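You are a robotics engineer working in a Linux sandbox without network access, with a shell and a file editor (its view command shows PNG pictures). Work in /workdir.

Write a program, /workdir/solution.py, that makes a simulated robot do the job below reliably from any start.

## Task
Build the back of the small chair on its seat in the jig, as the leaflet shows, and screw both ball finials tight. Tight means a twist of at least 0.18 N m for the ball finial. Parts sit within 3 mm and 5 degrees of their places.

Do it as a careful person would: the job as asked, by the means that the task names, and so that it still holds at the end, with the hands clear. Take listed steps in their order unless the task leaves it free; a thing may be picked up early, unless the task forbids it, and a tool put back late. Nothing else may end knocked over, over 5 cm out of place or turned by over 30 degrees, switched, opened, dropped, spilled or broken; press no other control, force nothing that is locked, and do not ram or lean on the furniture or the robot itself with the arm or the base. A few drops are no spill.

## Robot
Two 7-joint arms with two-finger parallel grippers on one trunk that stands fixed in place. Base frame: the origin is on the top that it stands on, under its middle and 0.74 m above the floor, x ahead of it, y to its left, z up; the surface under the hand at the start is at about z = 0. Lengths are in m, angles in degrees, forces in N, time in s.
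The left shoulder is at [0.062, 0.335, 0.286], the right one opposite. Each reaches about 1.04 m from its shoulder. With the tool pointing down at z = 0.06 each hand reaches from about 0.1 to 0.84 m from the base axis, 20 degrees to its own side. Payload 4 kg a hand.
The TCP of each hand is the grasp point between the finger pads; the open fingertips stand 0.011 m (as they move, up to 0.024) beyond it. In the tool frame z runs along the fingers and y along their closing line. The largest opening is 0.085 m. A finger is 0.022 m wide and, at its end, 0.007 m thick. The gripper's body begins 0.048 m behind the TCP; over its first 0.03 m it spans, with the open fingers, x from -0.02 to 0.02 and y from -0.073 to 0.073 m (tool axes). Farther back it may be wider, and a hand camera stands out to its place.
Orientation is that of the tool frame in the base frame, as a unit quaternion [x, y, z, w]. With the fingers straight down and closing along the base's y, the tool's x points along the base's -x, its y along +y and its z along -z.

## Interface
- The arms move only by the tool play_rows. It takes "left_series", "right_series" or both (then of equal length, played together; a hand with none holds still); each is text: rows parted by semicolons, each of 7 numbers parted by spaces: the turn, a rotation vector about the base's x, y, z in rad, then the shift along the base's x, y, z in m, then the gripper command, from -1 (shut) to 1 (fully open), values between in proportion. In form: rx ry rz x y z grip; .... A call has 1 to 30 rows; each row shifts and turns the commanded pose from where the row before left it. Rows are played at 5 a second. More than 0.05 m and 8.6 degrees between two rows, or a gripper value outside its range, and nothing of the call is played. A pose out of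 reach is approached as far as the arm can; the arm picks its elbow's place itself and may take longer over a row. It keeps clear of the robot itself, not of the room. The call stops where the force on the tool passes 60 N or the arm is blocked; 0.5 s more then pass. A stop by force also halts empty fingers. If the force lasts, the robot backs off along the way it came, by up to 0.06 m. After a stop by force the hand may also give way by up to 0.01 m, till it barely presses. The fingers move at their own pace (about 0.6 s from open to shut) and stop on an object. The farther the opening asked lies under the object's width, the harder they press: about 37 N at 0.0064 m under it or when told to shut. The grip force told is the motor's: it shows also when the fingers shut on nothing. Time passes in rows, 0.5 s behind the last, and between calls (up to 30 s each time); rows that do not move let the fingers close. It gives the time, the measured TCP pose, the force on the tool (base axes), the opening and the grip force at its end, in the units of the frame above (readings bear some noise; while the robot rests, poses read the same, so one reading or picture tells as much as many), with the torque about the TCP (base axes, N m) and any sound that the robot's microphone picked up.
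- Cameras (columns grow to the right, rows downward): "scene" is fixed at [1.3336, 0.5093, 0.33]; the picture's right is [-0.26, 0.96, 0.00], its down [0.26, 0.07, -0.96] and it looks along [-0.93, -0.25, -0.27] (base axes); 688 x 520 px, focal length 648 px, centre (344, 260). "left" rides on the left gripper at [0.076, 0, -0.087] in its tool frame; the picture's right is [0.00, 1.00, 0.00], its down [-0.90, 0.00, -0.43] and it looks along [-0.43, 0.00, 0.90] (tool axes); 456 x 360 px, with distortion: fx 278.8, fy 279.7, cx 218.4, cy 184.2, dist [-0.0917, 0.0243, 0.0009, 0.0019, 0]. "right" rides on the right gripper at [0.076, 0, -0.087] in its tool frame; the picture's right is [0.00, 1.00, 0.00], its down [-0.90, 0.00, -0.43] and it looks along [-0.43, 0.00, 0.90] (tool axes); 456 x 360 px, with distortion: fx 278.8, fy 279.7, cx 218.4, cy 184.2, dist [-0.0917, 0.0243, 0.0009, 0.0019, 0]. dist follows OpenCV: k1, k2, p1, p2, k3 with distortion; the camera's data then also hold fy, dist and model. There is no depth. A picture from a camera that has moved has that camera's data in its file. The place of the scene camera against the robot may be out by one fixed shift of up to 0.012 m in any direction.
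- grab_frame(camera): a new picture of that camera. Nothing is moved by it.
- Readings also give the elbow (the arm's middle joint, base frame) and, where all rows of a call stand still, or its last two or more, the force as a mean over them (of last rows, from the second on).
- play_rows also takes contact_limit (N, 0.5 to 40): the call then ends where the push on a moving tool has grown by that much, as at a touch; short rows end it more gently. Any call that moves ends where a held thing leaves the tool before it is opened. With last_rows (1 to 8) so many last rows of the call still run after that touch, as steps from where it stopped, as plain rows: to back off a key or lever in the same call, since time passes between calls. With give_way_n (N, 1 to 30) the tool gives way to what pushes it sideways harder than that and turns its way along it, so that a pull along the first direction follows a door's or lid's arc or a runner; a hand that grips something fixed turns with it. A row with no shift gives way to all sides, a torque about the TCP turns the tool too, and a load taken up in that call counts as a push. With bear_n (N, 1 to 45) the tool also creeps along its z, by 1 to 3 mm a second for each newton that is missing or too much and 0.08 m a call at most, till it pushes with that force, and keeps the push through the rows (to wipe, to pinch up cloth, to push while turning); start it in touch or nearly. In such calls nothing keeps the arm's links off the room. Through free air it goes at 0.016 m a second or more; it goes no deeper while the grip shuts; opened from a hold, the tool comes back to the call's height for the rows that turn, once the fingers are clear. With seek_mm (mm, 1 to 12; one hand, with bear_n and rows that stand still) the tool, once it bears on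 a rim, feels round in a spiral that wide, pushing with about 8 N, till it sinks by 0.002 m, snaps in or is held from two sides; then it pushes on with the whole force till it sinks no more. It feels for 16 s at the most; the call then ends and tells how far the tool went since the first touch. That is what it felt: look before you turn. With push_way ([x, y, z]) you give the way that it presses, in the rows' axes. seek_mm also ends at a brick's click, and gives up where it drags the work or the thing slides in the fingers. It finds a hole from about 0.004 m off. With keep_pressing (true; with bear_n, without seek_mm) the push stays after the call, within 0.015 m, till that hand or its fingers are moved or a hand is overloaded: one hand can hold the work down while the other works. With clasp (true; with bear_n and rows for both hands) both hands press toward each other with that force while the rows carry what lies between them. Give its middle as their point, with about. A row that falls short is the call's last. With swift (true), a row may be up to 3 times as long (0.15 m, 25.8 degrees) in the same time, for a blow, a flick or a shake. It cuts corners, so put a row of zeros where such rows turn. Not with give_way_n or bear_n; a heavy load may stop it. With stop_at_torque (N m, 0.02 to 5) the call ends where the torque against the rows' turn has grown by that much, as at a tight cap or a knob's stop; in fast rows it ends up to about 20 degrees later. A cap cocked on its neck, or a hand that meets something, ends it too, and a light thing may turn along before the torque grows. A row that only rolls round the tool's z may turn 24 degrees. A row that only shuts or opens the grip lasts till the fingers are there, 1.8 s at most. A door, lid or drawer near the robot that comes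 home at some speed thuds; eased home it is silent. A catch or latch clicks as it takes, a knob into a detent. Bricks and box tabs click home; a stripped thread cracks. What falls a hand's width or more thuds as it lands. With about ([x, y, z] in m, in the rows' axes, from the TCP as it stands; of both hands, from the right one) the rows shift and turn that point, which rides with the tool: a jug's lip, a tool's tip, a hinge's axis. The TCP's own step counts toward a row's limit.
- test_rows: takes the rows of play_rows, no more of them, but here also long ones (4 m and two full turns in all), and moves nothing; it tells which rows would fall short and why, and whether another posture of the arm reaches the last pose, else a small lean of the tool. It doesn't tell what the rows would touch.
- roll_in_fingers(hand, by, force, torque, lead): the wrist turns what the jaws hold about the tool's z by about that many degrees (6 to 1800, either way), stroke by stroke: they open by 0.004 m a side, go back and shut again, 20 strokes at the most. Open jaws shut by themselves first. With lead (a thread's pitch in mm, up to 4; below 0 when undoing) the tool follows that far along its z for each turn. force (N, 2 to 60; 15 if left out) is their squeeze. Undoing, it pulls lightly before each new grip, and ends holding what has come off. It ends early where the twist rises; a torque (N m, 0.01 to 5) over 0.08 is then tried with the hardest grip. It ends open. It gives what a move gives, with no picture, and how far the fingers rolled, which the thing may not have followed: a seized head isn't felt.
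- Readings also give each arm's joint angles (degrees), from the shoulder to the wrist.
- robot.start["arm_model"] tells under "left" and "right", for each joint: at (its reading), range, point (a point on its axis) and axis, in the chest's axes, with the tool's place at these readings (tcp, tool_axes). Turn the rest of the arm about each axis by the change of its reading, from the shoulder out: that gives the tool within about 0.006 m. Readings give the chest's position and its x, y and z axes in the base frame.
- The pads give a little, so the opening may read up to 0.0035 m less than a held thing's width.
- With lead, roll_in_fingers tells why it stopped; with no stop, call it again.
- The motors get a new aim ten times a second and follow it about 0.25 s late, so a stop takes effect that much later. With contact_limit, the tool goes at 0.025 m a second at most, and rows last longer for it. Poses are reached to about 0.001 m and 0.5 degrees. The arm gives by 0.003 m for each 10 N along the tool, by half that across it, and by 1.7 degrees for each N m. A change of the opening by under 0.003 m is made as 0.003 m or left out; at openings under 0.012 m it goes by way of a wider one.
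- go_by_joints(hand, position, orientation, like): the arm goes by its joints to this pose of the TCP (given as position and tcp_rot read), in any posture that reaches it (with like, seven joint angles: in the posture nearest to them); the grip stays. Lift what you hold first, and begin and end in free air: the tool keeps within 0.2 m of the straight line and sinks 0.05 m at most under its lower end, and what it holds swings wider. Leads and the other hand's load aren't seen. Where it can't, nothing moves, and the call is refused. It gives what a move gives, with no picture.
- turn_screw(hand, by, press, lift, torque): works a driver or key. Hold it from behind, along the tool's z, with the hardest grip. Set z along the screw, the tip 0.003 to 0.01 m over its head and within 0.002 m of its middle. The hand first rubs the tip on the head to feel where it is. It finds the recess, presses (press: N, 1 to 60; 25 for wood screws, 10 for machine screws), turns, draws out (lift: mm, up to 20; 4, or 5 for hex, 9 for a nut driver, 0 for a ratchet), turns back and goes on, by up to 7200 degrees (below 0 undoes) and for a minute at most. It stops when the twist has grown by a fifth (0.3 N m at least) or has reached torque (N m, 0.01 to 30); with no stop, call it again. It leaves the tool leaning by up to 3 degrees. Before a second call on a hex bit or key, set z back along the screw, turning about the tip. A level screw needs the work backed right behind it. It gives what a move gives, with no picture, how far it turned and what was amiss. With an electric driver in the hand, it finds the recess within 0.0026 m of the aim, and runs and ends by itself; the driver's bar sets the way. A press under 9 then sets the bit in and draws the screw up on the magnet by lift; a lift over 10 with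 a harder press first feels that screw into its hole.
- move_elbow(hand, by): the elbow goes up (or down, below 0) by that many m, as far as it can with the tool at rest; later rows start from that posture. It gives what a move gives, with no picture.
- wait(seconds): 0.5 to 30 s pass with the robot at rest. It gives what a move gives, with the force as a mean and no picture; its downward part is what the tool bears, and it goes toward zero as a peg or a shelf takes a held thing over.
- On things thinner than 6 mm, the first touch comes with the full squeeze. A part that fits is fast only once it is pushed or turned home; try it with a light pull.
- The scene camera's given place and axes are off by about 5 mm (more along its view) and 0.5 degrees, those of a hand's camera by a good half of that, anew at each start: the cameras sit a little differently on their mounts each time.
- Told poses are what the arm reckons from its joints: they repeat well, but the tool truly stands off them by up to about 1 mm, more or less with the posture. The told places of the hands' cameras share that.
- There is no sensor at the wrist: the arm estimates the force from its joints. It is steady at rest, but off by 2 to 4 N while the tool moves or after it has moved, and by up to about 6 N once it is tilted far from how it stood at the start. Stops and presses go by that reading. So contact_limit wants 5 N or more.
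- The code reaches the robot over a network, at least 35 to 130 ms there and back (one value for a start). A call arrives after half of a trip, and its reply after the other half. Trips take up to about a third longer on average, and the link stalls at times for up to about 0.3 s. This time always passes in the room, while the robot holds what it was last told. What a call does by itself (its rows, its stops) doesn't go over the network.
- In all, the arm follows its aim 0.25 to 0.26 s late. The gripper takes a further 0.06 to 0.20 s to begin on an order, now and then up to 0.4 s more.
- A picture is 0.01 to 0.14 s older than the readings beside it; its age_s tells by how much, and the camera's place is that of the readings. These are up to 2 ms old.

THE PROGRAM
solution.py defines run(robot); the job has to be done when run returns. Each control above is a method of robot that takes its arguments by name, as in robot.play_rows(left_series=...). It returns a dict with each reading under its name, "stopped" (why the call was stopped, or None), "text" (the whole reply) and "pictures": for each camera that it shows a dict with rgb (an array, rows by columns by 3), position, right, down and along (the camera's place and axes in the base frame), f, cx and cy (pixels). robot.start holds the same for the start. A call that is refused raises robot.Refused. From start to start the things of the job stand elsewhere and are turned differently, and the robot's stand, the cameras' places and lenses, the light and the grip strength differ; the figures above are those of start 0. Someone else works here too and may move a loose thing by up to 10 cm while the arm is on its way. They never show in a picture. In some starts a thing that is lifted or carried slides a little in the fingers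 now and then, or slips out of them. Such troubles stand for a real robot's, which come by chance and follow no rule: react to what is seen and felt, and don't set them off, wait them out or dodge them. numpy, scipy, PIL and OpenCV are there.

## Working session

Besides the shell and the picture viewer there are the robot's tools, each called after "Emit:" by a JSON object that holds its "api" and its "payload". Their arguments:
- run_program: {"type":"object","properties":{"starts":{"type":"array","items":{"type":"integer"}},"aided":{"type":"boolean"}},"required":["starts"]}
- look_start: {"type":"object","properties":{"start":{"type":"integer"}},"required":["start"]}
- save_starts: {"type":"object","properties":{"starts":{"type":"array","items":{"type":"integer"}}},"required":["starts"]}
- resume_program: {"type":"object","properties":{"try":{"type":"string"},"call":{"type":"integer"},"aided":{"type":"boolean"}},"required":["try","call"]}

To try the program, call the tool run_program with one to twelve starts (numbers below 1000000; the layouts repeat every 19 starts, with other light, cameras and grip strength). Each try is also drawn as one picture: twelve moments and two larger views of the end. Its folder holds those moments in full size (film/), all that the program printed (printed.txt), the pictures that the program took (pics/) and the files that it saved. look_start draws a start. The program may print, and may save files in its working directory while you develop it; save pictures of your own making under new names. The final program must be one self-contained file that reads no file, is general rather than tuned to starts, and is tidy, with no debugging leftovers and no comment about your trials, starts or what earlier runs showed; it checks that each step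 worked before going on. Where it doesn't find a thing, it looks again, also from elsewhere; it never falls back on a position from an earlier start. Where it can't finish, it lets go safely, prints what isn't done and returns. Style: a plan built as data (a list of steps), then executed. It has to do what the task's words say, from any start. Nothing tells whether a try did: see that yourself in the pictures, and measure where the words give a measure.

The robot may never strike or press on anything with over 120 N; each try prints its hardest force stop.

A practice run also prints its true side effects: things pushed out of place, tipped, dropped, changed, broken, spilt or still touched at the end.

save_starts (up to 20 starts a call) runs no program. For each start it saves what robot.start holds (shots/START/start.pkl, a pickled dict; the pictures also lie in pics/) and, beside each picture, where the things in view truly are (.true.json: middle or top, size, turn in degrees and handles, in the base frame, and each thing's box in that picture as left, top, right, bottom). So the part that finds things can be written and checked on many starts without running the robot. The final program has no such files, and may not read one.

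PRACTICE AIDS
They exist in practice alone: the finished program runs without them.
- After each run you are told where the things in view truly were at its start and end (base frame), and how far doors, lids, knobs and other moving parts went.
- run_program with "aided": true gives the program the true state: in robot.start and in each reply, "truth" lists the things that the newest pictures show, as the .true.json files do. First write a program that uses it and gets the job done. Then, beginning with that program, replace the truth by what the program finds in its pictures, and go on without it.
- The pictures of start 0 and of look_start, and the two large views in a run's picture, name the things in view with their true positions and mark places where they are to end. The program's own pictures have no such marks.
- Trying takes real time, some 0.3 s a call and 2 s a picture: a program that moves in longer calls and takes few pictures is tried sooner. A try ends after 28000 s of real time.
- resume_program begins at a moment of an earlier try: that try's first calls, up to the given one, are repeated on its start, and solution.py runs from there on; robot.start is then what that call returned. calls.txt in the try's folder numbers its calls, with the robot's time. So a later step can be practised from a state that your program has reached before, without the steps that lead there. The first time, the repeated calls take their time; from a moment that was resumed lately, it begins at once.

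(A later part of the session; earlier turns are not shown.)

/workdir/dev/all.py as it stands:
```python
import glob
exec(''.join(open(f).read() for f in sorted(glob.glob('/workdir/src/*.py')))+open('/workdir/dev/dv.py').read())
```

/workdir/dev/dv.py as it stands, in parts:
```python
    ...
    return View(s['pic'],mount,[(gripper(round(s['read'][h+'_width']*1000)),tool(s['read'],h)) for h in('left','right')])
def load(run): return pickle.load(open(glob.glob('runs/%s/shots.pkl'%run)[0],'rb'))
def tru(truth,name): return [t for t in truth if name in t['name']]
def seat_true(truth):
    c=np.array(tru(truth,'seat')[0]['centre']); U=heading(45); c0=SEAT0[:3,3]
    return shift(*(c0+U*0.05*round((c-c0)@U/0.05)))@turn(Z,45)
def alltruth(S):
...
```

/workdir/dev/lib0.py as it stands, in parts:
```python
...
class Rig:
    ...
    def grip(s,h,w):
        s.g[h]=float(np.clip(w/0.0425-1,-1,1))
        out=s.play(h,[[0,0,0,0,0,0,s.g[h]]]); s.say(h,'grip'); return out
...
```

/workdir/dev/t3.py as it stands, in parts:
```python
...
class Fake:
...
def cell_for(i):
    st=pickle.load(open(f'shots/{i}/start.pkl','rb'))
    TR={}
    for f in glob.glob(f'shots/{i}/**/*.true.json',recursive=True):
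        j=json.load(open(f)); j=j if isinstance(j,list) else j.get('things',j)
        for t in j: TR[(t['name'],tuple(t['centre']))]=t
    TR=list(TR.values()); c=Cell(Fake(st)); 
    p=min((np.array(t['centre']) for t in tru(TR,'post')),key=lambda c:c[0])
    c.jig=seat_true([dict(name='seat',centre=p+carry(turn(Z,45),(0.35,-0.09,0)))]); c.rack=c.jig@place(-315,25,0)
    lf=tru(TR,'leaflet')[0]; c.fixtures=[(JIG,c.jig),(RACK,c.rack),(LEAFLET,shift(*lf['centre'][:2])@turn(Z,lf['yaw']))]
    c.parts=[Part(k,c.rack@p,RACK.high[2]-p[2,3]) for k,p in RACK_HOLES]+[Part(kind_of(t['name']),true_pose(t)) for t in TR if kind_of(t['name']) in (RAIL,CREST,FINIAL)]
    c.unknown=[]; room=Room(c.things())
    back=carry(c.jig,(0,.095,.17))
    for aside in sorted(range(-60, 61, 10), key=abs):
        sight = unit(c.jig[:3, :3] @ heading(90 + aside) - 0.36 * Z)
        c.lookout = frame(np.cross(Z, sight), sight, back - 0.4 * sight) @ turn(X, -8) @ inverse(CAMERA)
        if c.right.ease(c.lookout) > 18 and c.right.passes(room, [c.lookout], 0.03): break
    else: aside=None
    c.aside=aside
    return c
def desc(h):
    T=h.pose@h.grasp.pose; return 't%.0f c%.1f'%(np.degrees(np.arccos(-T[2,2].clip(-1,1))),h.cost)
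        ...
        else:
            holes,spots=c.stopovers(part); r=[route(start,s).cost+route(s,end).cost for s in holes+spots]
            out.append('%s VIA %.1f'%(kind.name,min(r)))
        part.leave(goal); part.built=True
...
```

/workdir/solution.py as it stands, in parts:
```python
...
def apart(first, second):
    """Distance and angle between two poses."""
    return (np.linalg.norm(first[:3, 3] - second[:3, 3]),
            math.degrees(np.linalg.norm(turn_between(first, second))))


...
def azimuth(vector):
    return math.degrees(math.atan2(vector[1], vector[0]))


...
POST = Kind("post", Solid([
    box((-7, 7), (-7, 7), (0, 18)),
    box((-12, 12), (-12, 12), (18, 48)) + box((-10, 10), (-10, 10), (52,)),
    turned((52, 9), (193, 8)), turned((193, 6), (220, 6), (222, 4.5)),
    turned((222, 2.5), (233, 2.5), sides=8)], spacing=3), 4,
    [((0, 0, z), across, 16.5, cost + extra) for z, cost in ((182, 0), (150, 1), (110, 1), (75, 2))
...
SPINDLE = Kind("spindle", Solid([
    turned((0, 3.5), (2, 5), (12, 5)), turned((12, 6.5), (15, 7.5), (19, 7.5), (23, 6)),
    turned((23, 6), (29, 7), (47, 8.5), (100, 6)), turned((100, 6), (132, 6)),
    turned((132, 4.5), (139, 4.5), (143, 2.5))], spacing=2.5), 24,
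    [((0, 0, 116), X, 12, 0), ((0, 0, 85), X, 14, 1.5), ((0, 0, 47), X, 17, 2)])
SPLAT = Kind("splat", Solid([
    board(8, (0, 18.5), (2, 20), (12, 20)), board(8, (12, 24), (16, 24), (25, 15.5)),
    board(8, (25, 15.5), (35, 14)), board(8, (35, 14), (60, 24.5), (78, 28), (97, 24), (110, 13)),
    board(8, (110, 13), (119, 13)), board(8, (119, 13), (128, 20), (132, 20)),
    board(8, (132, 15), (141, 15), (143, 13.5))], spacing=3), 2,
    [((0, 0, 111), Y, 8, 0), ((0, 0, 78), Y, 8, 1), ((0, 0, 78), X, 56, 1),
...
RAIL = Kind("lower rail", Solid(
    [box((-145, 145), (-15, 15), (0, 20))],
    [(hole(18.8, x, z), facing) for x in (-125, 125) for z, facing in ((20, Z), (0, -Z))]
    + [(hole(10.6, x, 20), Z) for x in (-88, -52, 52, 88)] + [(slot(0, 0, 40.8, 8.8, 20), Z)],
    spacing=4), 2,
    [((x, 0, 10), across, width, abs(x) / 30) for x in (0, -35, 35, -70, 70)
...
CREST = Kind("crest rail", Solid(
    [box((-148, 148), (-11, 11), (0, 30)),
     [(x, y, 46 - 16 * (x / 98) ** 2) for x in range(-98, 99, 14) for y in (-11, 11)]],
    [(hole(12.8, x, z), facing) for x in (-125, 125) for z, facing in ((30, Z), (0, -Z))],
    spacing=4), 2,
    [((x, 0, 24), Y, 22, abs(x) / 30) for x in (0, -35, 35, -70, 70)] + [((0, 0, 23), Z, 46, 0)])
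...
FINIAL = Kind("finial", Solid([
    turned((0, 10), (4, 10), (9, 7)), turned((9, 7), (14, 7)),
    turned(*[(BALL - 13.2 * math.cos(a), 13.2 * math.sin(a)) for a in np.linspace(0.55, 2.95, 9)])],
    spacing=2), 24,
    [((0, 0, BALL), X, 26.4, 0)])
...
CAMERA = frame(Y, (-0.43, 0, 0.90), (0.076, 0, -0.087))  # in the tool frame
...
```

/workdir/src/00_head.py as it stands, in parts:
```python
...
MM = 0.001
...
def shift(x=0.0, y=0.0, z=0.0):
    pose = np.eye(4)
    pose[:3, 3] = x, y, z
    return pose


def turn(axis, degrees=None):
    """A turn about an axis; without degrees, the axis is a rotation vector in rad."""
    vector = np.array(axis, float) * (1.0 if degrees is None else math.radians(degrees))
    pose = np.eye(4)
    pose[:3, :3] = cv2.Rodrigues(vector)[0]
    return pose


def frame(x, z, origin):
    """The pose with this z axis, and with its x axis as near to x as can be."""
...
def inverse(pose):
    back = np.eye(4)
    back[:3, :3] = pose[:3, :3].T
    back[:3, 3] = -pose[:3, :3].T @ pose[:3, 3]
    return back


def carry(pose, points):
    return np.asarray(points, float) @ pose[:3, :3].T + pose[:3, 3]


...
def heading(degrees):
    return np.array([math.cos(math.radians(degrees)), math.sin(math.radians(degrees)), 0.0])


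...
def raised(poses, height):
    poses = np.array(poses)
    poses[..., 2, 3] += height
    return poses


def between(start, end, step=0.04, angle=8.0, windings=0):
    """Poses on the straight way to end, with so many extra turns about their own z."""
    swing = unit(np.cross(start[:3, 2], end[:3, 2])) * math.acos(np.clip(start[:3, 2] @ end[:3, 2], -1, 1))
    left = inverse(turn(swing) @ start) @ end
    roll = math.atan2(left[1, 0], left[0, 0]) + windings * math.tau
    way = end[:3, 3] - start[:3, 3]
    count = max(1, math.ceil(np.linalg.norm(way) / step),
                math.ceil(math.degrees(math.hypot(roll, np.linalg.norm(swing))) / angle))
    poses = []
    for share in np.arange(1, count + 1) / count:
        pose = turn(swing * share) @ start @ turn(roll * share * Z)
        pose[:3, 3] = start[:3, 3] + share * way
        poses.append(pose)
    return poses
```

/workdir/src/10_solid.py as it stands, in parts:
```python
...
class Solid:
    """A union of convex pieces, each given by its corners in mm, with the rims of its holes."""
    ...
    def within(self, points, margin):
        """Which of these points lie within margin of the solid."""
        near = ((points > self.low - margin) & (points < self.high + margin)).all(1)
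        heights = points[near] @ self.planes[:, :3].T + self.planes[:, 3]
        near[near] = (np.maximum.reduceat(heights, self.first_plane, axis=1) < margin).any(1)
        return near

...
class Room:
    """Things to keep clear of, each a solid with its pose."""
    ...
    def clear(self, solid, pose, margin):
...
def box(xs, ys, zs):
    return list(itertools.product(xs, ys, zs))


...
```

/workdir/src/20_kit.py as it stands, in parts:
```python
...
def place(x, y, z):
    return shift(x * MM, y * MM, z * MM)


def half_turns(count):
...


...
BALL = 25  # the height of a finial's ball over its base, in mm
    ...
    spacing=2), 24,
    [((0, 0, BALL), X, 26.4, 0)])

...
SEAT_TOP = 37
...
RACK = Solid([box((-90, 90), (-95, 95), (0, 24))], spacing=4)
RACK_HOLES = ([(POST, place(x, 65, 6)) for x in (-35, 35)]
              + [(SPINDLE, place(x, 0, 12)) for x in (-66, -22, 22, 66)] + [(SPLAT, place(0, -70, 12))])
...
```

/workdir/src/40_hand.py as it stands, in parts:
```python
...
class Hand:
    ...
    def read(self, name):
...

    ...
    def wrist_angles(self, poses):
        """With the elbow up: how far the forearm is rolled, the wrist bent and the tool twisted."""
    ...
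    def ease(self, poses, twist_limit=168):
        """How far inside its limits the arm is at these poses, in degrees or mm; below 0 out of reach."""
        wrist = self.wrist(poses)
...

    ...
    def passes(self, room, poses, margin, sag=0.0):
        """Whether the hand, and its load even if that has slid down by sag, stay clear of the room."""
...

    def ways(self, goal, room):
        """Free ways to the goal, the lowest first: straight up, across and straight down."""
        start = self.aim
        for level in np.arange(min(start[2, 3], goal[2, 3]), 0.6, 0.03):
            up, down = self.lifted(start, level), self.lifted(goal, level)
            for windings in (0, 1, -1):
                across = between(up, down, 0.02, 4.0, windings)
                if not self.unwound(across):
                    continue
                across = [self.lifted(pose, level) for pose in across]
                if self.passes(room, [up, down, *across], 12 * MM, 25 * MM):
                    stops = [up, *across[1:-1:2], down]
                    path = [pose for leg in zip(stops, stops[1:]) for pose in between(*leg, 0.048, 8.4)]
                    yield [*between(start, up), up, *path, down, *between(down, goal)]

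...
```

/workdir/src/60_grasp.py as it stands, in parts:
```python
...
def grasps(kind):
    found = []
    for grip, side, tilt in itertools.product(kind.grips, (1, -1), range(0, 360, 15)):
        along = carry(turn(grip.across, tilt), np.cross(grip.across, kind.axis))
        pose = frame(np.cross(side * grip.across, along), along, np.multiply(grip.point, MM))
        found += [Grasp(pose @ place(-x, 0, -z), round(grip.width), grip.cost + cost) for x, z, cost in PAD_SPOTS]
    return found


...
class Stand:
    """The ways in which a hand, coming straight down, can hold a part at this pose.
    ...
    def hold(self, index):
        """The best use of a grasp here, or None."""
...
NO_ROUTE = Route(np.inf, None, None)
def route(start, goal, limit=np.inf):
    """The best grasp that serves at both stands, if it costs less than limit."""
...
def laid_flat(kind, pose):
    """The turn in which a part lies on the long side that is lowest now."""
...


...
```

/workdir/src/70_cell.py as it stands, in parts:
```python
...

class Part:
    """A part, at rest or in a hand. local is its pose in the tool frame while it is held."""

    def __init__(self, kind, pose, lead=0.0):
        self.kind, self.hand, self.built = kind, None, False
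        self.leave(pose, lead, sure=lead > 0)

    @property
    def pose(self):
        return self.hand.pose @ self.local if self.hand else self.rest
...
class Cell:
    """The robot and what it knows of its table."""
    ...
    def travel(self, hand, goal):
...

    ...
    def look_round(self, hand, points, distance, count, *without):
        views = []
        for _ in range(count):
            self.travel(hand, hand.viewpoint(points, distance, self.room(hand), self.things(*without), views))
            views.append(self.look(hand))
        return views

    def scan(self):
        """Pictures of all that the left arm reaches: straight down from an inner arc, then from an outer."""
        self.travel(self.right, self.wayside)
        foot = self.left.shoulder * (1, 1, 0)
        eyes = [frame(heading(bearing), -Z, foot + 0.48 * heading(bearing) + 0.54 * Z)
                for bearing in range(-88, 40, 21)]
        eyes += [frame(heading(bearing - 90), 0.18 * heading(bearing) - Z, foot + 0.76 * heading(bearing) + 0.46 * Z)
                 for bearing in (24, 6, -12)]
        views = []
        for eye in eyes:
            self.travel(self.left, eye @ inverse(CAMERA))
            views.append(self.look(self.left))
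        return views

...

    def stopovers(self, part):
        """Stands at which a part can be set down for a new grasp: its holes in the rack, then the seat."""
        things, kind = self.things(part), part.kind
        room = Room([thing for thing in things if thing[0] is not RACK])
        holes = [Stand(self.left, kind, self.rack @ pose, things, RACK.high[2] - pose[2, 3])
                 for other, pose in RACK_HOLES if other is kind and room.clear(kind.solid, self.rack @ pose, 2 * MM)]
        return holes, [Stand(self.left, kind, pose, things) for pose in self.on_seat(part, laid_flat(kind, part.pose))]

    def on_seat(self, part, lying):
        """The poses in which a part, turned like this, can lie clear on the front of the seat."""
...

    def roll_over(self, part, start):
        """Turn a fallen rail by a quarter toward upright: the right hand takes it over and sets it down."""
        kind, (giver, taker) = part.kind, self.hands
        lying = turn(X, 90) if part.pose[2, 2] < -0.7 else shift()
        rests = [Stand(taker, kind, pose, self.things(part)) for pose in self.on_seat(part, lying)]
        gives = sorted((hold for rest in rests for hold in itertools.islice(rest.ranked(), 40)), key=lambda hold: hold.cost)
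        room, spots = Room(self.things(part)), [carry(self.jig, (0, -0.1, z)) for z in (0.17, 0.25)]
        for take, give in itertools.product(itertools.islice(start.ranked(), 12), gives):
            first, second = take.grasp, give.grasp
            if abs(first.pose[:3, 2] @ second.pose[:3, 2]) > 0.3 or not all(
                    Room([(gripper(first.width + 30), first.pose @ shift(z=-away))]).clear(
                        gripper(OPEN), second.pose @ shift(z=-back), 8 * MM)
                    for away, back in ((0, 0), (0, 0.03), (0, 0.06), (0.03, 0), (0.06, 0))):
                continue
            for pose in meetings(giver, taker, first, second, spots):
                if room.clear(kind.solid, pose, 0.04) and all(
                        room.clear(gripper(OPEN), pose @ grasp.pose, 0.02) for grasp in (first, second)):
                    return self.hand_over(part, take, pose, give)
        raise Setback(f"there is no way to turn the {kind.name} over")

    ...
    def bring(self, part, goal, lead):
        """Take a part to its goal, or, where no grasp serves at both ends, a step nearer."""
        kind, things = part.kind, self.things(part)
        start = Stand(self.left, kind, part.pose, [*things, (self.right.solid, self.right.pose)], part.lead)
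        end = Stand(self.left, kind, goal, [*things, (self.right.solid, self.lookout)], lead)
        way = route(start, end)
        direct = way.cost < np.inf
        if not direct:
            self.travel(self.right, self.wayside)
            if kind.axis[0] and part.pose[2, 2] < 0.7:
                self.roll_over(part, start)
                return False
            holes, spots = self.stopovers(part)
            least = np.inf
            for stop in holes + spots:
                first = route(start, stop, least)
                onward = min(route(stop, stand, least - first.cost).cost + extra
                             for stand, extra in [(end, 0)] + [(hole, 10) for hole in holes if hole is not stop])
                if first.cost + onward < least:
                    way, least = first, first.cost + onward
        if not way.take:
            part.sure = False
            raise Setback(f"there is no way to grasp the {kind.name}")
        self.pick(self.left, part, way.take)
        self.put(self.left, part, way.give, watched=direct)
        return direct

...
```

View /tmp/m.png

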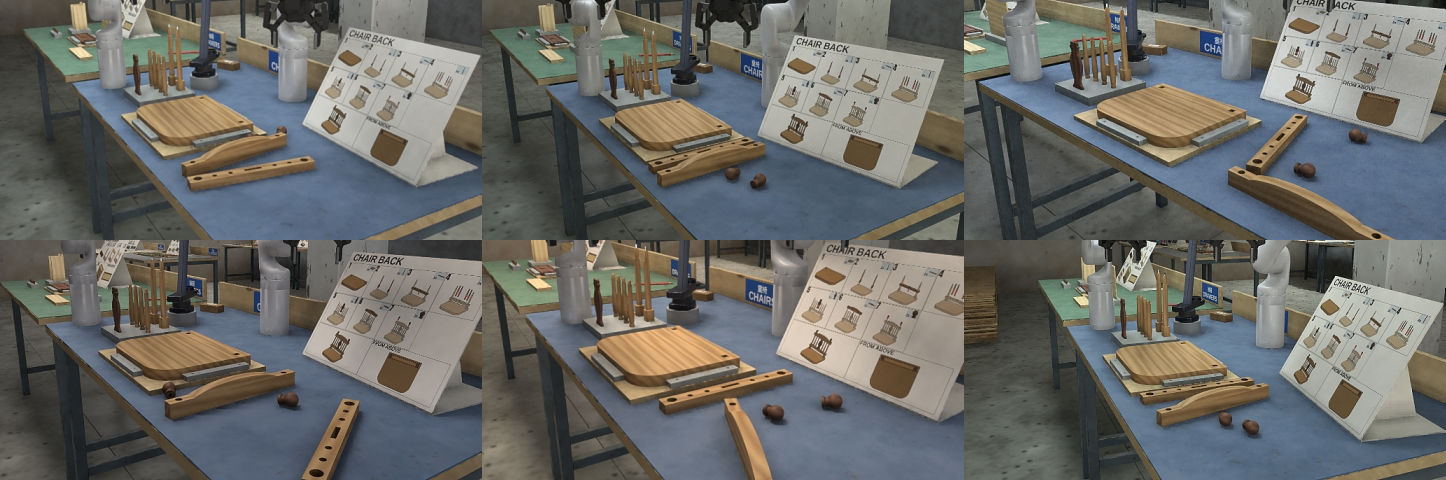

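```bash
cd /workdir && python3 - <<'EOF'
s=open('src/70_cell.py').read()
old=s[s.index("    def stopovers(self, part):"):s.index("    def roll_over(self, part, start):")]
new='''    def free_holes(self, part):
        """The stands that the rack has free for a part."""
        things, kind = self.things(part), part.kind
        room = Room([thing for thing in things if thing[0] is not RACK])
        return [Stand(self.left, kind, self.rack @ pose, things, RACK.high[2] - pose[2, 3])
                for other, pose in RACK_HOLES if other is kind and room.clear(kind.solid, self.rack @ pose, 2 * MM)]

    def lay_bys(self, hand, part, lying, spot):
        """The stands in which a part, turned like this, lies clear at a spot on the table or the seat."""
        solid, things = part.kind.solid, self.things(part)
        room = Room(things)
        lying = lying @ shift(*-solid.middle)
        lying = raised(lying, -carry(lying, solid.corners)[:, 2].min())
        poses = [self.jig @ place(*spot) @ yaw @ lying for yaw in half_turns(12)]
        return [Stand(hand, part.kind, pose, things) for pose in poses
                if room.clear(solid, raised(pose, 0.011), 0.01) and (
                    np.abs(carry(inverse(self.jig) @ pose, solid.corners)[:, 1]).max() < 0.13 if spot is ON_SEAT
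                    else self.table.within(carry(pose, solid.corners), -0.04).all())]

    def detour(self, part, start, end):
        """The way to a stand from which a part can be taken anew: a hole in the rack, or a lay-by."""
        holes, lying = self.free_holes(part), laid_flat(part.kind, part.pose)
        way, least = NO_ROUTE, np.inf
        for stops in itertools.chain([holes], (self.lay_bys(self.left, part, lying, spot) for spot in LAY_BYS)):
            for stop in stops:
                first = route(start, stop, least)
                onward = min(route(stop, stand, least - first.cost).cost + extra for stand, extra in
                             [(end, 0)] + [(hole, 10) for hole in holes if hole is not stop])
                if first.cost + onward < least:
                    way, least = first, first.cost + onward
            if least < 14:
                break
        return way

'''
s=s.replace(old,new)
old=s[s.index("            holes, spots = self.stopovers(part)\n"):s.index("        if not way.take:\n")]
s=s.replace(old,"            way = self.detour(part, start, end)\n")
s=s.replace("        rests = [Stand(taker, kind, pose, self.things(part)) for pose in self.on_seat(part, lying)]\n","        rests = self.lay_bys(taker, part, lying, ON_SEAT)\n")
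s=s.replace('''class Part:
''','''# Where a part may be laid down for a new grasp, in mm in the jig's frame.
ON_SEAT = (0, -40, SEAT_TOP)
LAY_BYS = [(290, 0, 0), (290, 100, 0), (380, 0, 0), (0, 260, 0), ON_SEAT]


class Part:
''',1)
open('src/70_cell.py','w').write(s)
s=open('src/60_grasp.py').read()
s=s.replace("np.cross(grip.across, kind.axis))","X if grip.across[2] else Z)")
open('src/60_grasp.py','w').write(s)
s=open('src/20_kit.py').read()
s=s.replace("[((0, 0, BALL), X, 26.4, 0)])","[((0, 0, BALL), X, 26.4, 0), ((0, 0, 19), Z, 38, 6)])")
open('src/20_kit.py','w').write(s)
t=open('dev/t3.py').read()
t=t.replace('''            holes,spots=c.stopovers(part); r=[route(start,s).cost+route(s,end).cost for s in holes+spots]
            out.append('%s VIA %.1f'%(kind.name,min(r)))''','''            w=c.detour(part,start,end)
            out.append('%s VIA %s'%(kind.name,w.take and (desc(w.take),desc(w.give),w.take.grasp.width,(carry(inverse(c.jig),w.give.pose[:3,3])*1000).round(-1))))''')
t=t.replace("    c.unknown=[];","    c.table=Solid([carry(c.jig,np.array(box((-0.7,0.7),(-0.2,0.5),(-0.05,0.3))))/MM],spacing=1000); c.unknown=[];")
open('dev/t3.py','w').write(t)
EOF
python3 dev/t3.py "(0,5,11,13,15,16,17)"
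```

```text
0 -20 lowe(t0 c0.0>t0 c0.2) fini(t23 c0.6>t60 c4.0) finial VIA ('t7 c1.0', 't0 c0.0', 26, array([280., -20.,  10.])) 1s
5 -20 lowe(t0 c2.2>t0 c0.5) fini(t38 c2.1>t45 c2.3) fini(t23 c0.8>t60 c4.1) 1s
11 -20 lowe(t0 c0.0>t0 c0.3) finial VIA ('t7 c0.1', 't0 c0.0', 26, array([280., -20.,  10.])) finial VIA ('t17 c5.9', 't0 c0.8', 26, array([280., -20.,  10.])) 3s
13 -20 lowe(t0 c0.5>t0 c0.7) finial VIA ('t7 c0.1', 't0 c0.0', 26, array([280., -20.,  10.])) fini(t23 c0.7>t60 c4.0) 1s
15 -20 lowe(t0 c1.5>t0 c0.7) finial VIA ('t7 c0.1', 't0 c0.0', 26, array([280., -20.,  10.])) finial VIA ('t7 c0.1', 't0 c0.0', 26, array([280., -20.,  10.])) 1s
16 -20 lowe(t0 c0.0>t0 c0.3) fini(t38 c1.6>t45 c2.3) finial VIA ('t7 c0.1', 't0 c0.0', 26, array([270., -10.,  10.])) 0s
17 -20 lowe(t0 c0.0>t0 c0.3) finial VIA ('t31 c5.6', 't0 c3.8', 38, array([290., -20.,  10.])) finial VIA ('t7 c0.5', 't0 c0.2', 26, array([270., -10.,  10.])) 17s
```

```bash
cd /workdir && df -h . | tail -1; du -sh runs; ls runs | tail -8; ls runs/018_start0 runs/018_start0/pics | head -30; head -5 runs/018_start0/calls.txt; cat dev/e12.py | head -40; sed -n 1,12p runs/016_start0/printed.txt | cut -c1-300; grep -h roll_in runs/01[0-3]*/printed.txt | cut -c1-400 | head -5
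```

```text
/dev/vda        252G  1.8G   80G   3% /
348M	runs
018_start0
019_start11
019_start12
019_start17
019_start18
019_start4
019_start6
019_start9
runs/018_start0:
calls.txt
film
film.png
pics
printed.txt
shots.pkl
solution.py

runs/018_start0/pics:
000_left.json
000_left.png
000_right.json
000_right.png
000_scene.json
000_scene.png
008_left.json
008_left.png
011_left.json
011_left.png
015_left.json
015_left.png
018_left.json
018_left.png
022_left.json
022_left.png
025_left.json
025_left.png
029_left.json
029_left.png
1 0.1 s test_rows
2 6.7 s play_rows
3 10.3 s play_rows
4 10.4 s test_rows
5 13.9 s play_rows
def run(robot):
    robot=Spy(robot); readings=dict(robot.start)
    L,R=Hand(robot,readings,'left'),Hand(robot,readings,'right')
    fixed=[(TABLE,shift()),(MAST,shift()),(Solid([box((-2000,2000),(-2000,2000),(0,270))],spacing=4000),shift())]
    def st(h): pass
    st(L); st(R)
    R.travel(shift(0.4,-0.45,0.4)@turn(Z,160)@turn(Y,180),Room(fixed+[(L.solid,L.pose)])); st(R)
    room=Room(fixed+[(R.solid,R.pose)])
    for az in range(38,-91,-21):
        eye=frame(heading(az),-Z,np.r_[L.shoulder[:2],0.55]+0.5*heading(az))
        L.travel(eye@inverse(CAMERA),room); st(L)
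        robot.grab_frame(camera='left')
    save_shots()
```

```bash
cd /workdir && grep -l -i "rolled" runs/*/printed.txt; grep -h -i "rolled" runs/*/printed.txt | cut -c1-500 | tail -8; grep -n "roll_in" dev/e*.py | tail -5
```

```text
runs/010_start0/printed.txt
fingers rolled: 990.0
fingers rolled: 720.0
fingers rolled: 451.0
dev/e6.py:33:        o=g.call('roll_in_fingers',hand='left',by=1800,force=15,torque=0.25,lead=0.8)
```

```bash
cd /workdir && grep -B3 -A6 "fingers rolled" runs/010_start0/printed.txt | cut -c1-420; sed -n 25,50p dev/e6.py
```

```text
right_elbow: [0.1089, -0.3359, 0.7041]
chest position: [0.0001, -0.0001, 0.2858]
chest axes: [[1.0, 0.0, 0.0], [0.0, 1.0, 0.0], [0.0, 0.0, 1.0]]
fingers rolled: 990.0
strokes: 6
      TRUE ball finial [0.452, 0.29, 0.264] -109.0 0 [0.245, 0.283]
      TRUE ball finial [0.391, 0.351, 0.013] 32.0 83 [-0.002, 0.028]
t: 411.6
left_position: [0.4519, 0.2913, 0.2787]
left_tcp_rot: [0.378, 0.926, -0.008, 0.005]
--
right_elbow: [0.1089, -0.3359, 0.7041]
chest position: [0.0001, -0.0001, 0.2858]
chest axes: [[1.0, 0.0, 0.0], [0.0, 1.0, 0.0], [0.0, 0.0, 1.0]]
fingers rolled: 720.0
strokes: 5
      TRUE ball finial [0.453, 0.29, 0.262] -108.0 0 [0.243, 0.281]
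      TRUE ball finial [0.391, 0.351, 0.013] 32.0 83 [-0.002, 0.028]
t: 465.8
left_position: [0.4513, 0.2918, 0.2774]
left_tcp_rot: [-0.52, 0.854, -0.005, 0.001]
--
right_elbow: [0.1089, -0.3359, 0.7041]
chest position: [0.0001, -0.0001, 0.2858]
chest axes: [[1.0, 0.0, 0.0], [0.0, 1.0, 0.0], [0.0, 0.0, 1.0]]
fingers rolled: 451.0
strokes: 5
stopped: the twist at the wrist rose to the torque asked for
      TRUE ball finial [0.452, 0.29, 0.261] 139.0 0 [0.242, 0.28]
      TRUE ball finial [0.391, 0.351, 0.013] 32.0 83 [-0.002, 0.028]
    A.jaws(0.04); A.look('let go'); tell(g,'finial')
    A.go(A.ap-R2.apply(Z)*0.05,step=0.01); A.look('away'); tell(g,'finial'); g.look('scene')
    R=down(-135)
    A.go(A.ap+Z*0.05); A.go(dst+Z*0.08,R)
    t=[t for t in things(g,'finial') if t['centre'][2]>0.2][0]
    zb=t['foot_top_z'][0]+0.025
    A.go(np.r_[dst[:2],zb+0.010],step=0.01); A.settle(np.r_[dst[:2],zb+0.010]); A.look('around')
    for i in range(3):
        o=g.call('roll_in_fingers',hand='left',by=1800,force=15,torque=0.25,lead=0.8)
        print(o['text']); tell(g,'finial')
        A.look('rolled')
        if 'twist' in o['text'] or o['stopped']: break
    g.look('scene')
    g.save()
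```

```bash
cd /workdir && cat > dev/wrap.py <<'EOF'

# ---- dev wrapper
import traceback
VERBOSE=False
def kind_of(n): return POST if 'post' in n else SPINDLE if 'spindle' in n else SPLAT if 'splat' in n else RAIL if 'lower' in n else CREST if 'crest' in n else FINIAL if 'finial' in n else None
def terr(kind,pose):
    best=None
    for t in SPY.truth or []:
        if kind_of(t['name']) is kind:
            d=carry(pose,kind.solid.middle)-np.array(t['centre'])
            if best is None or np.linalg.norm(d)<best[0]: best=(np.linalg.norm(d),'err%s tilt%s/%.0f'%((d*1000).round(1),t.get('tilt'),np.degrees(np.arccos(np.clip(pose[2,2],-1,1)))))
    return best[1] if best else ''
def log(*a): print('   [%d %.0fs]'%(SPY.n,SPY.last['t']),*a)
def wrap(cls,name,after=None,before=None):
    f=getattr(cls,name)
    def g(self,*a,**k):
        b=before(self,*a,**k) if before else None
        out=f(self,*a,**k)
        if after: after(self,out,b,*a,**k)
        return out
    setattr(cls,name,g)
LASTFIT=[None]
_best_fit=best_fit
def best_fit(*a,**k):
    LASTFIT[0]=_best_fit(*a,**k); return LASTFIT[0]
def q(): return 'q%.2f n%d'%LASTFIT[0][1:]
def _survey(c,*_):
    log('jig',(c.jig[:3,3]*1000).round(1),'yaw %.2f'%azimuth(c.jig[:3,0]),'rack',(carry(inverse(c.jig),c.rack[:3,3])*1000).round(1),'%.2f'%azimuth(c.rack[:3,0]),'lost',[p.kind.name for p in c.parts if p.lost_at is not None])
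    for h in c.hands: log(h.side,(h.mount.error[:3]*1000).round(1),np.degrees(h.mount.error[3:]).round(2),'cast %.2f'%h.mount.cast)
wrap(Cell,'survey',_survey)
wrap(Cell,'confirm',lambda c,o,b,p:log('confirm',p.kind.name,o,q(),terr(p.kind,p.pose)))
wrap(Cell,'watch',lambda c,o,b,p,*a:log('watch',q(),'moved',((p.pose-b)[:3,3]*1000).round(1),'%.1f'%apart(p.pose,b)[1],terr(p.kind,p.pose),'F',p.hand.read('force')),lambda c,p,*a:p.pose)
wrap(Cell,'inspect',lambda c,o,b,p,goal,*a:log('inspect',o,q(),'off',(np.array(p.off(goal))*(1000,1000,1)).round(1),terr(p.kind,p.pose)))
wrap(Cell,'pick',lambda c,o,b,h,p,hold:log('picked',p.kind.name,'tilt %.0f cost %.1f open %d width %.1f'%(np.degrees(np.arccos(np.clip(-h.pose[2,2],-1,1))),hold.cost,hold.opening,h.width)))
wrap(Cell,'search',lambda c,o,b,v,p,k,g:log('search',k.name,[('%.2f'%f.quality,f.count) for f in o[:3]]))
wrap(Hand,'feel',lambda h,o,b,goal,*a:o and log('felt, short by',((h.pose-goal)[:3,3]*1000).round(1),'F',h.read('force')))
wrap(Hand,'seek',lambda h,o,b,*a:log('seek',((h.pose-b)[:3,3]*1000).round(1),SPY.text.split('chest axes')[-1].split('\n',1)[-1][:300]),lambda h,*a:h.pose)
_run=run
def run(robot):
    global SPY
    SPY=Spy(robot)
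    try: _run(SPY)
    except Exception: print(traceback.format_exc()[-1500:])
    log('end; cpu %.0f'%time.process_time())
    save_shots()
EOF
cat > dev/hook.py <<'EOF'

# ---- dev hooks
import pickle, time
np.set_printoptions(precision=2, suppress=True, linewidth=220)
SHOTS=[]
class Spy:
    def __init__(s,robot):
        s.robot=robot; s.start=robot.start; s.Refused=robot.Refused; s.last=dict(robot.start); s.n=0; s.truth=robot.start.get('truth'); s.text=''
    def __getattr__(s,name):
        def f(**k):
            s.n+=1
            out=getattr(s.robot,name)(**k); s.text=out['text']
            if name=='grab_frame':
                pic=dict(out['pictures'][k['camera']]); pic['png']=cv2.imencode('.png',np.asarray(pic.pop('rgb'),np.uint8))[1]
                SHOTS.append(dict(pic=pic,cam=k['camera'],tag=str(s.n),truth=out.get('truth'),read={a:b for a,b in s.last.items() if a not in('pictures','text','truth','arm_model')}))
            elif name=='test_rows':
                if 'every row' not in out['text']: print('   [%d] test_rows:'%s.n,out['text'][:160].replace('\n',' | '))
            else:
                s.last.update(out)
                if name not in('play_rows','wait'): print('   [%d] %s'%(s.n,name),out['stopped'],out['text'].split('chest axes')[-1].split('\n',1)[-1][:200].replace('\n',' | ') if name!='go_by_joints' else '')
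                elif out['stopped'] and 'contact_limit' not in k: print('   [%d] STOP'%s.n,out['stopped'][:200])
            if out.get('truth'): s.truth=out['truth']
            return out
        return f
def save_shots(): pickle.dump(SHOTS,open('shots.pkl','wb'))
EOF
python3 - <<'EOF'
s=open('/workdir/dev/dv.py').read()
s=s.replace("def load(run): return pickle.load(open(glob.glob('runs/%s/shots.pkl'%run)[0],'rb'))","""def load(run):
    S=pickle.load(open(glob.glob('runs/%s/shots.pkl'%run)[0],'rb'))
    for s in S:
        if 'png' in s['pic']: s['pic']['rgb']=cv2.imdecode(s['pic'].pop('png'),1)
    return S""")
open('/workdir/dev/dv.py','w').write(s)
EOF
cat > dev/mk.sh <<'EOF'
#!/bin/sh
cd /workdir; cat src/*.py dev/hook.py dev/wrap.py "$@" > solution.py; python3 -m py_compile solution.py && echo built
EOF
chmod +x dev/mk.sh; dev/mk.sh
```

```text
built
```

Emit:
{"api": "run_program", "payload": {"starts": [0], "aided": true}}

```text
start 0: the program ran to its end; ended at 28 s after 20 calls; force stops 0; side effects: none; picture: runs/020_start0/film.png
truly, at the start (base frame, m): chair post middle [0.12, -0.049, 0.123], turned 45.0 degrees; chair post middle [0.17, 0.0, 0.123], turned 45.0 degrees; lower back rail middle [0.611, 0.271, 0.01], turned -44.0 degrees; turned spindle middle [0.144, -0.117, 0.084], turned 45.0 degrees; turned spindle middle [0.175, -0.086, 0.084], turned 45.0 degrees; turned spindle middle [0.206, -0.055, 0.084], turned 45.0 degrees; turned spindle middle [0.238, -0.024, 0.084], turned 45.0 degrees; vase splat middle [0.24, -0.12, 0.084], turned 45.0 degrees; arched crest rail middle [0.699, 0.371, 0.023], turned -67.0 degrees; ball finial middle [0.853, 0.418, 0.013], turned -98.0 degrees; ball finial middle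 [0.391, 0.351, 0.013], turned 32.0 degrees; leaflet middle [0.41, 0.599, 0.133], turned 39.0 degrees; small chair seat middle [0.431, 0.134, 0.025], turned 45.0 degrees
truly, at the end (base frame, m): chair post middle [0.12, -0.049, 0.123], turned 45.0 degrees; chair post middle [0.17, 0.0, 0.123], turned 45.0 degrees; lower back rail middle [0.611, 0.271, 0.01], turned -44.0 degrees; turned spindle middle [0.144, -0.117, 0.084], turned 45.0 degrees; turned spindle middle [0.175, -0.086, 0.084], turned 45.0 degrees; turned spindle middle [0.206, -0.055, 0.084], turned 45.0 degrees; turned spindle middle [0.238, -0.024, 0.084], turned 45.0 degrees; vase splat middle [0.24, -0.12, 0.084], turned 45.0 degrees; arched crest rail middle [0.699, 0.371, 0.023], turned -67.0 degrees; ball finial middle [0.853, 0.418, 0.013], turned -98.0 degrees; ball finial middle [0.391, 0.351, 0.013], turned 32.0 degrees; leaflet middle [0.41, 0.599, 0.133], turned 39.0 degrees
   [5] go_by_joints None 
find the jig and the parts: the left hand finds no free way
   [8] go_by_joints None 
find the jig and the parts: the left hand finds no free way
   [11] go_by_joints None 
find the jig and the parts: the left hand finds no free way
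   [14] go_by_joints None 
find the jig and the parts: the left hand finds no free way
   [17] go_by_joints None 
find the jig and the parts: the left hand finds no free way
   [20] go_by_joints None 
find the jig and the parts: the left hand finds no free way
not done: find the jig and the parts, first post, second post, lower rail, first spindle, second spindle, third spindle, fourth spindle, splat, crest rail, first finial, second finial
   [20 28s] end; cpu 2
```

```bash
cd /workdir && cat > /tmp/t4.py <<'EOF'
import sys; sys.argv=['x','[]']
exec(open('dev/t3.py').read())
c=Cell(Fake(pickle.load(open('shots/0/start.pkl','rb'))))
c.readings=c.right.readings; c.readings['right_position']=c.wayside[:3,3]; c.readings['right_tcp_rot']=Rotation.from_matrix(c.wayside[:3,:3]).as_quat()
foot = c.left.shoulder * (1, 1, 0)
eyes = [frame(heading(bearing), -Z, foot + 0.48 * heading(bearing) + 0.54 * Z) for bearing in range(-88, 40, 21)]
eyes += [frame(heading(bearing - 90), 0.18 * heading(bearing) - Z, foot + 0.76 * heading(bearing) + 0.46 * Z) for bearing in (24, 6, -12)]
room=c.room(c.left)
for e in eyes:
    T=e@inverse(CAMERA); print(T[:3,3],T[:3,2],c.left.ease(T).round(),c.left.wrist_angles(T).round(),c.left.passes(room,[T],0.012),[Room([t]).clear(c.left.solid,T,0.012) for t in c.things()+c.unknown+[(c.right.solid,c.right.pose)]])
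EOF
python3 /tmp/t4.py
```

```text
[ 0.05 -0.15  0.43] [ 0.43  0.02 -0.9 ] 4.0 [  25.  106. -103.] True [True, True, True, True, True, True]
[ 0.22 -0.12  0.43] [ 0.4   0.17 -0.9 ] 4.0 [  25.  106. -103.] True [True, True, True, True, True, True]
[ 0.37 -0.03  0.43] [ 0.31  0.3  -0.9 ] 4.0 [  25.  106. -103.] True [True, True, True, True, True, True]
[0.48 0.1  0.43] [ 0.18  0.39 -0.9 ] 4.0 [  25.  106. -103.] True [True, True, True, True, True, True]
[0.54 0.27 0.43] [ 0.03  0.43 -0.9 ] 4.0 [  25.  106. -103.] True [True, True, True, True, True, True]
[0.53 0.45 0.43] [-0.13  0.41 -0.9 ] 4.0 [  25.  106. -103.] True [True, True, True, True, True, True]
[0.46 0.61 0.43] [-0.27  0.34 -0.9 ] 4.0 [  25.  106. -103.] True [True, True, True, True, True, True]
[0.75 0.64 0.34] [ 0.53  0.24 -0.81] 38.0 [ 0. 50. -0.] True [True, True, True, True, True, True]
[0.81 0.41 0.34] [ 0.58  0.06 -0.81] 38.0 [ 0. 50.  0.] True [True, True, True, True, True, True]
[0.8  0.18 0.34] [ 0.57 -0.12 -0.81] 38.0 [ 0. 50. -0.] True [True, True, True, True, True, True]
```

```bash
cd /workdir && python3 - <<'EOF'
s=open('src/00_head.py').read()
s=s.replace("def between(start, end, step=0.04, angle=8.0, windings=0):","def between(start, end, step=0.04, angle=8.0, windings=0, least=1):")
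s=s.replace("count = max(1, math.ceil(np.linalg.norm(way) / step),","count = max(least, math.ceil(np.linalg.norm(way) / step),")
open('src/00_head.py','w').write(s)
s=open('src/40_hand.py').read()
s=s.replace('''    def ways(self, goal, room):''','''    def sweep(self, start, end, windings):
        """Poses on the way from one to the other, in an arc round the shoulder."""
        def swing(degrees):
            return shift(*self.shoulder) @ turn(Z, degrees) @ shift(*-self.shoulder)

        arc = azimuth(end[:3, 3] - self.shoulder) - azimuth(start[:3, 3] - self.shoulder)
        poses = between(start, swing(-arc) @ end, 0.02, 4.0, windings, 1 + int(abs(arc) / 2))
        return [swing(arc * (i + 1) / len(poses)) @ pose for i, pose in enumerate(poses)]

    def ways(self, goal, room):''')
s=s.replace("across = between(up, down, 0.02, 4.0, windings)","across = self.sweep(up, down, windings)")
open('src/40_hand.py','w').write(s)
s=open('src/70_cell.py').read()
old=s[s.index('        """Pictures of all that the left arm'):s.index("        views = []\n        for eye in eyes:")]
new='''        """Pictures of all that the left arm reaches: from an outer arc, then straight down from an inner."""
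        self.travel(self.right, self.wayside)
        foot = self.left.shoulder * (1, 1, 0)
        eyes = [frame(heading(bearing - 90), 0.18 * heading(bearing) - Z, foot + 0.76 * heading(bearing) + 0.46 * Z)
                for bearing in (-12, 6, 24)]
        eyes += [frame(heading(bearing), -Z, foot + 0.48 * heading(bearing) + 0.54 * Z)
                 for bearing in range(38, -89, -21)]
'''
s=s.replace(old,new)
open('src/70_cell.py','w').write(s)
EOF
dev/mk.sh
```

```text
built
```

Emit:
{"api": "run_program", "payload": {"starts": [0], "aided": true}}

```text
start 0: the program ran to its end; ended at 198 s after 129 calls; force stops 0; side effects: none; picture: runs/021_start0/film.png
truly, at the start (base frame, m): chair post middle [0.12, -0.049, 0.123], turned 45.0 degrees; chair post middle [0.17, 0.0, 0.123], turned 45.0 degrees; lower back rail middle [0.611, 0.271, 0.01], turned -44.0 degrees; turned spindle middle [0.144, -0.117, 0.084], turned 45.0 degrees; turned spindle middle [0.175, -0.086, 0.084], turned 45.0 degrees; turned spindle middle [0.206, -0.055, 0.084], turned 45.0 degrees; turned spindle middle [0.238, -0.024, 0.084], turned 45.0 degrees; vase splat middle [0.24, -0.12, 0.084], turned 45.0 degrees; arched crest rail middle [0.699, 0.371, 0.023], turned -67.0 degrees; ball finial middle [0.853, 0.418, 0.013], turned -98.0 degrees; ball finial middle [0.391, 0.351, 0.013], turned 32.0 degrees; leaflet middle [0.41, 0.599, 0.133], turned 39.0 degrees; small chair seat middle [0.431, 0.134, 0.025], turned 45.0 degrees
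truly, at the end (base frame, m): chair post middle [0.12, -0.05, 0.123], turned 45.0 degrees; chair post middle [0.169, 0.0, 0.123], turned 44.0 degrees; lower back rail middle [0.611, 0.271, 0.01], turned -44.0 degrees; turned spindle middle [0.144, -0.117, 0.084], turned 45.0 degrees; turned spindle middle [0.175, -0.086, 0.084], turned 45.0 degrees; turned spindle middle [0.206, -0.055, 0.084], turned 45.0 degrees; turned spindle middle [0.238, -0.024, 0.084], turned 45.0 degrees; vase splat middle [0.24, -0.12, 0.084], turned 45.0 degrees; arched crest rail middle [0.699, 0.371, 0.023], turned -67.0 degrees; ball finial middle [0.853, 0.418, 0.013], turned -98.0 degrees; ball finial middle [0.391, 0.351, 0.013], turned 32.0 degrees
   [6] go_by_joints None 
find the jig and the parts: the left hand did not arrive: out of reach
find the jig and the parts: the left hand did not arrive: out of reach
find the jig and the parts: the left hand did not arrive: out of reach
find the jig and the parts: the left hand did not arrive: out of reach
find the jig and the parts: the left hand did not arrive: out of reach
find the jig and the parts: the left hand did not arrive: out of reach
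not done: find the jig and the parts, first post, second post, lower rail, first spindle, second spindle, third spindle, fourth spindle, splat, crest rail, first finial, second finial
   [129 198s] end; cpu 6
```

```bash
cd /workdir && sed -n 1,45p runs/021_start0/calls.txt | tr '\n' ';'; python3 - <<'EOF'
exec(open('dev/all.py').read())
S=load('021_start0')
for s in S[:14]: print(s['tag'],np.array(s['read']['left_position']),np.array(s['read']['left_joint angles']).round(),np.array(s['read']['left_elbow']))
EOF
```

```text
1 0.1 s test_rows;2 6.7 s play_rows;3 9.1 s play_rows;4 9.3 s test_rows;5 14.9 s play_rows;6 16.9 s go_by_joints;7 17.0 s test_rows;8 20.8 s play_rows;9 21.0 s grab_frame;10 21.1 s test_rows;11 23.5 s play_rows;12 23.6 s grab_frame;13 23.8 s test_rows;14 27.0 s play_rows;15 27.1 s grab_frame;16 27.2 s test_rows;17 33.6 s play_rows;18 33.8 s grab_frame;19 33.9 s test_rows;20 36.5 s play_rows;21 36.6 s grab_frame;22 36.8 s test_rows;23 39.4 s play_rows;24 39.5 s grab_frame;25 39.6 s test_rows;26 42.2 s play_rows;27 42.4 s grab_frame;28 42.5 s test_rows;29 45.1 s play_rows;30 45.2 s grab_frame;31 45.4 s test_rows;32 48.0 s play_rows;33 48.1 s grab_frame;34 48.2 s test_rows;35 50.8 s play_rows;36 51.0 s grab_frame;37 52.4 s test_rows;38 56.6 s play_rows;39 56.7 s grab_frame;40 56.9 s test_rows;41 62.4 s play_rows;42 62.5 s grab_frame;43 62.7 s test_rows;44 69.8 s play_rows;45 73.2 s play_rows;9 [0.8  0.18 0.34] [ 8. 38. -6. 56.  5. 50. -2.] [0.32 0.3  0.62]
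12 [0.81 0.41 0.34] [-8. 38. -3. 56.  2. 50. -0.] [0.32 0.37 0.62]
15 [0.75 0.64 0.35] [-24.  38.   2.  56.  -2.  51.   1.] [0.29 0.44 0.62]
18 [0.46 0.61 0.43] [ -3.  30.  35.  52.   9. 103. -91.] [0.27 0.35 0.65]
21 [0.53 0.45 0.43] [ 15.  29.  29.  53.  12. 103. -93.] [0.26 0.28 0.65]
24 [0.54 0.27 0.43] [ 33.  28.  23.  53.  15. 104. -95.] [0.23 0.22 0.65]
27 [0.48 0.1  0.43] [ 52.  28.  17.  54.  18. 104. -98.] [0.19 0.18 0.66]
30 [ 0.37 -0.03  0.43] [  69.   27.   10.   54.   21.  105. -100.] [0.13 0.15 0.66]
33 [ 0.22 -0.12  0.43] [  87.   27.    3.   54.   24.  105. -102.] [0.08 0.14 0.66]
36 [ 0.05 -0.15  0.43] [ 105.   27.   -4.   54.   27.  106. -104.] [0.02 0.14 0.66]
39 [0.36 0.12 0.36] [ 58.  -4.  10. 104.  17.  67. -53.] [0.05 0.36 0.71]
42 [0.44 0.39 0.21] [-35.  46.  12.  93. -47. 100. 155.] [0.3  0.51 0.58]
50 [0.8  0.18 0.34] [  2.  39. -21.  58.  19.  50. -10.] [0.32 0.33 0.61]
53 [0.81 0.41 0.34] [-14.  39. -16.  57.  15.  50.  -8.] [0.31 0.4  0.62]
```

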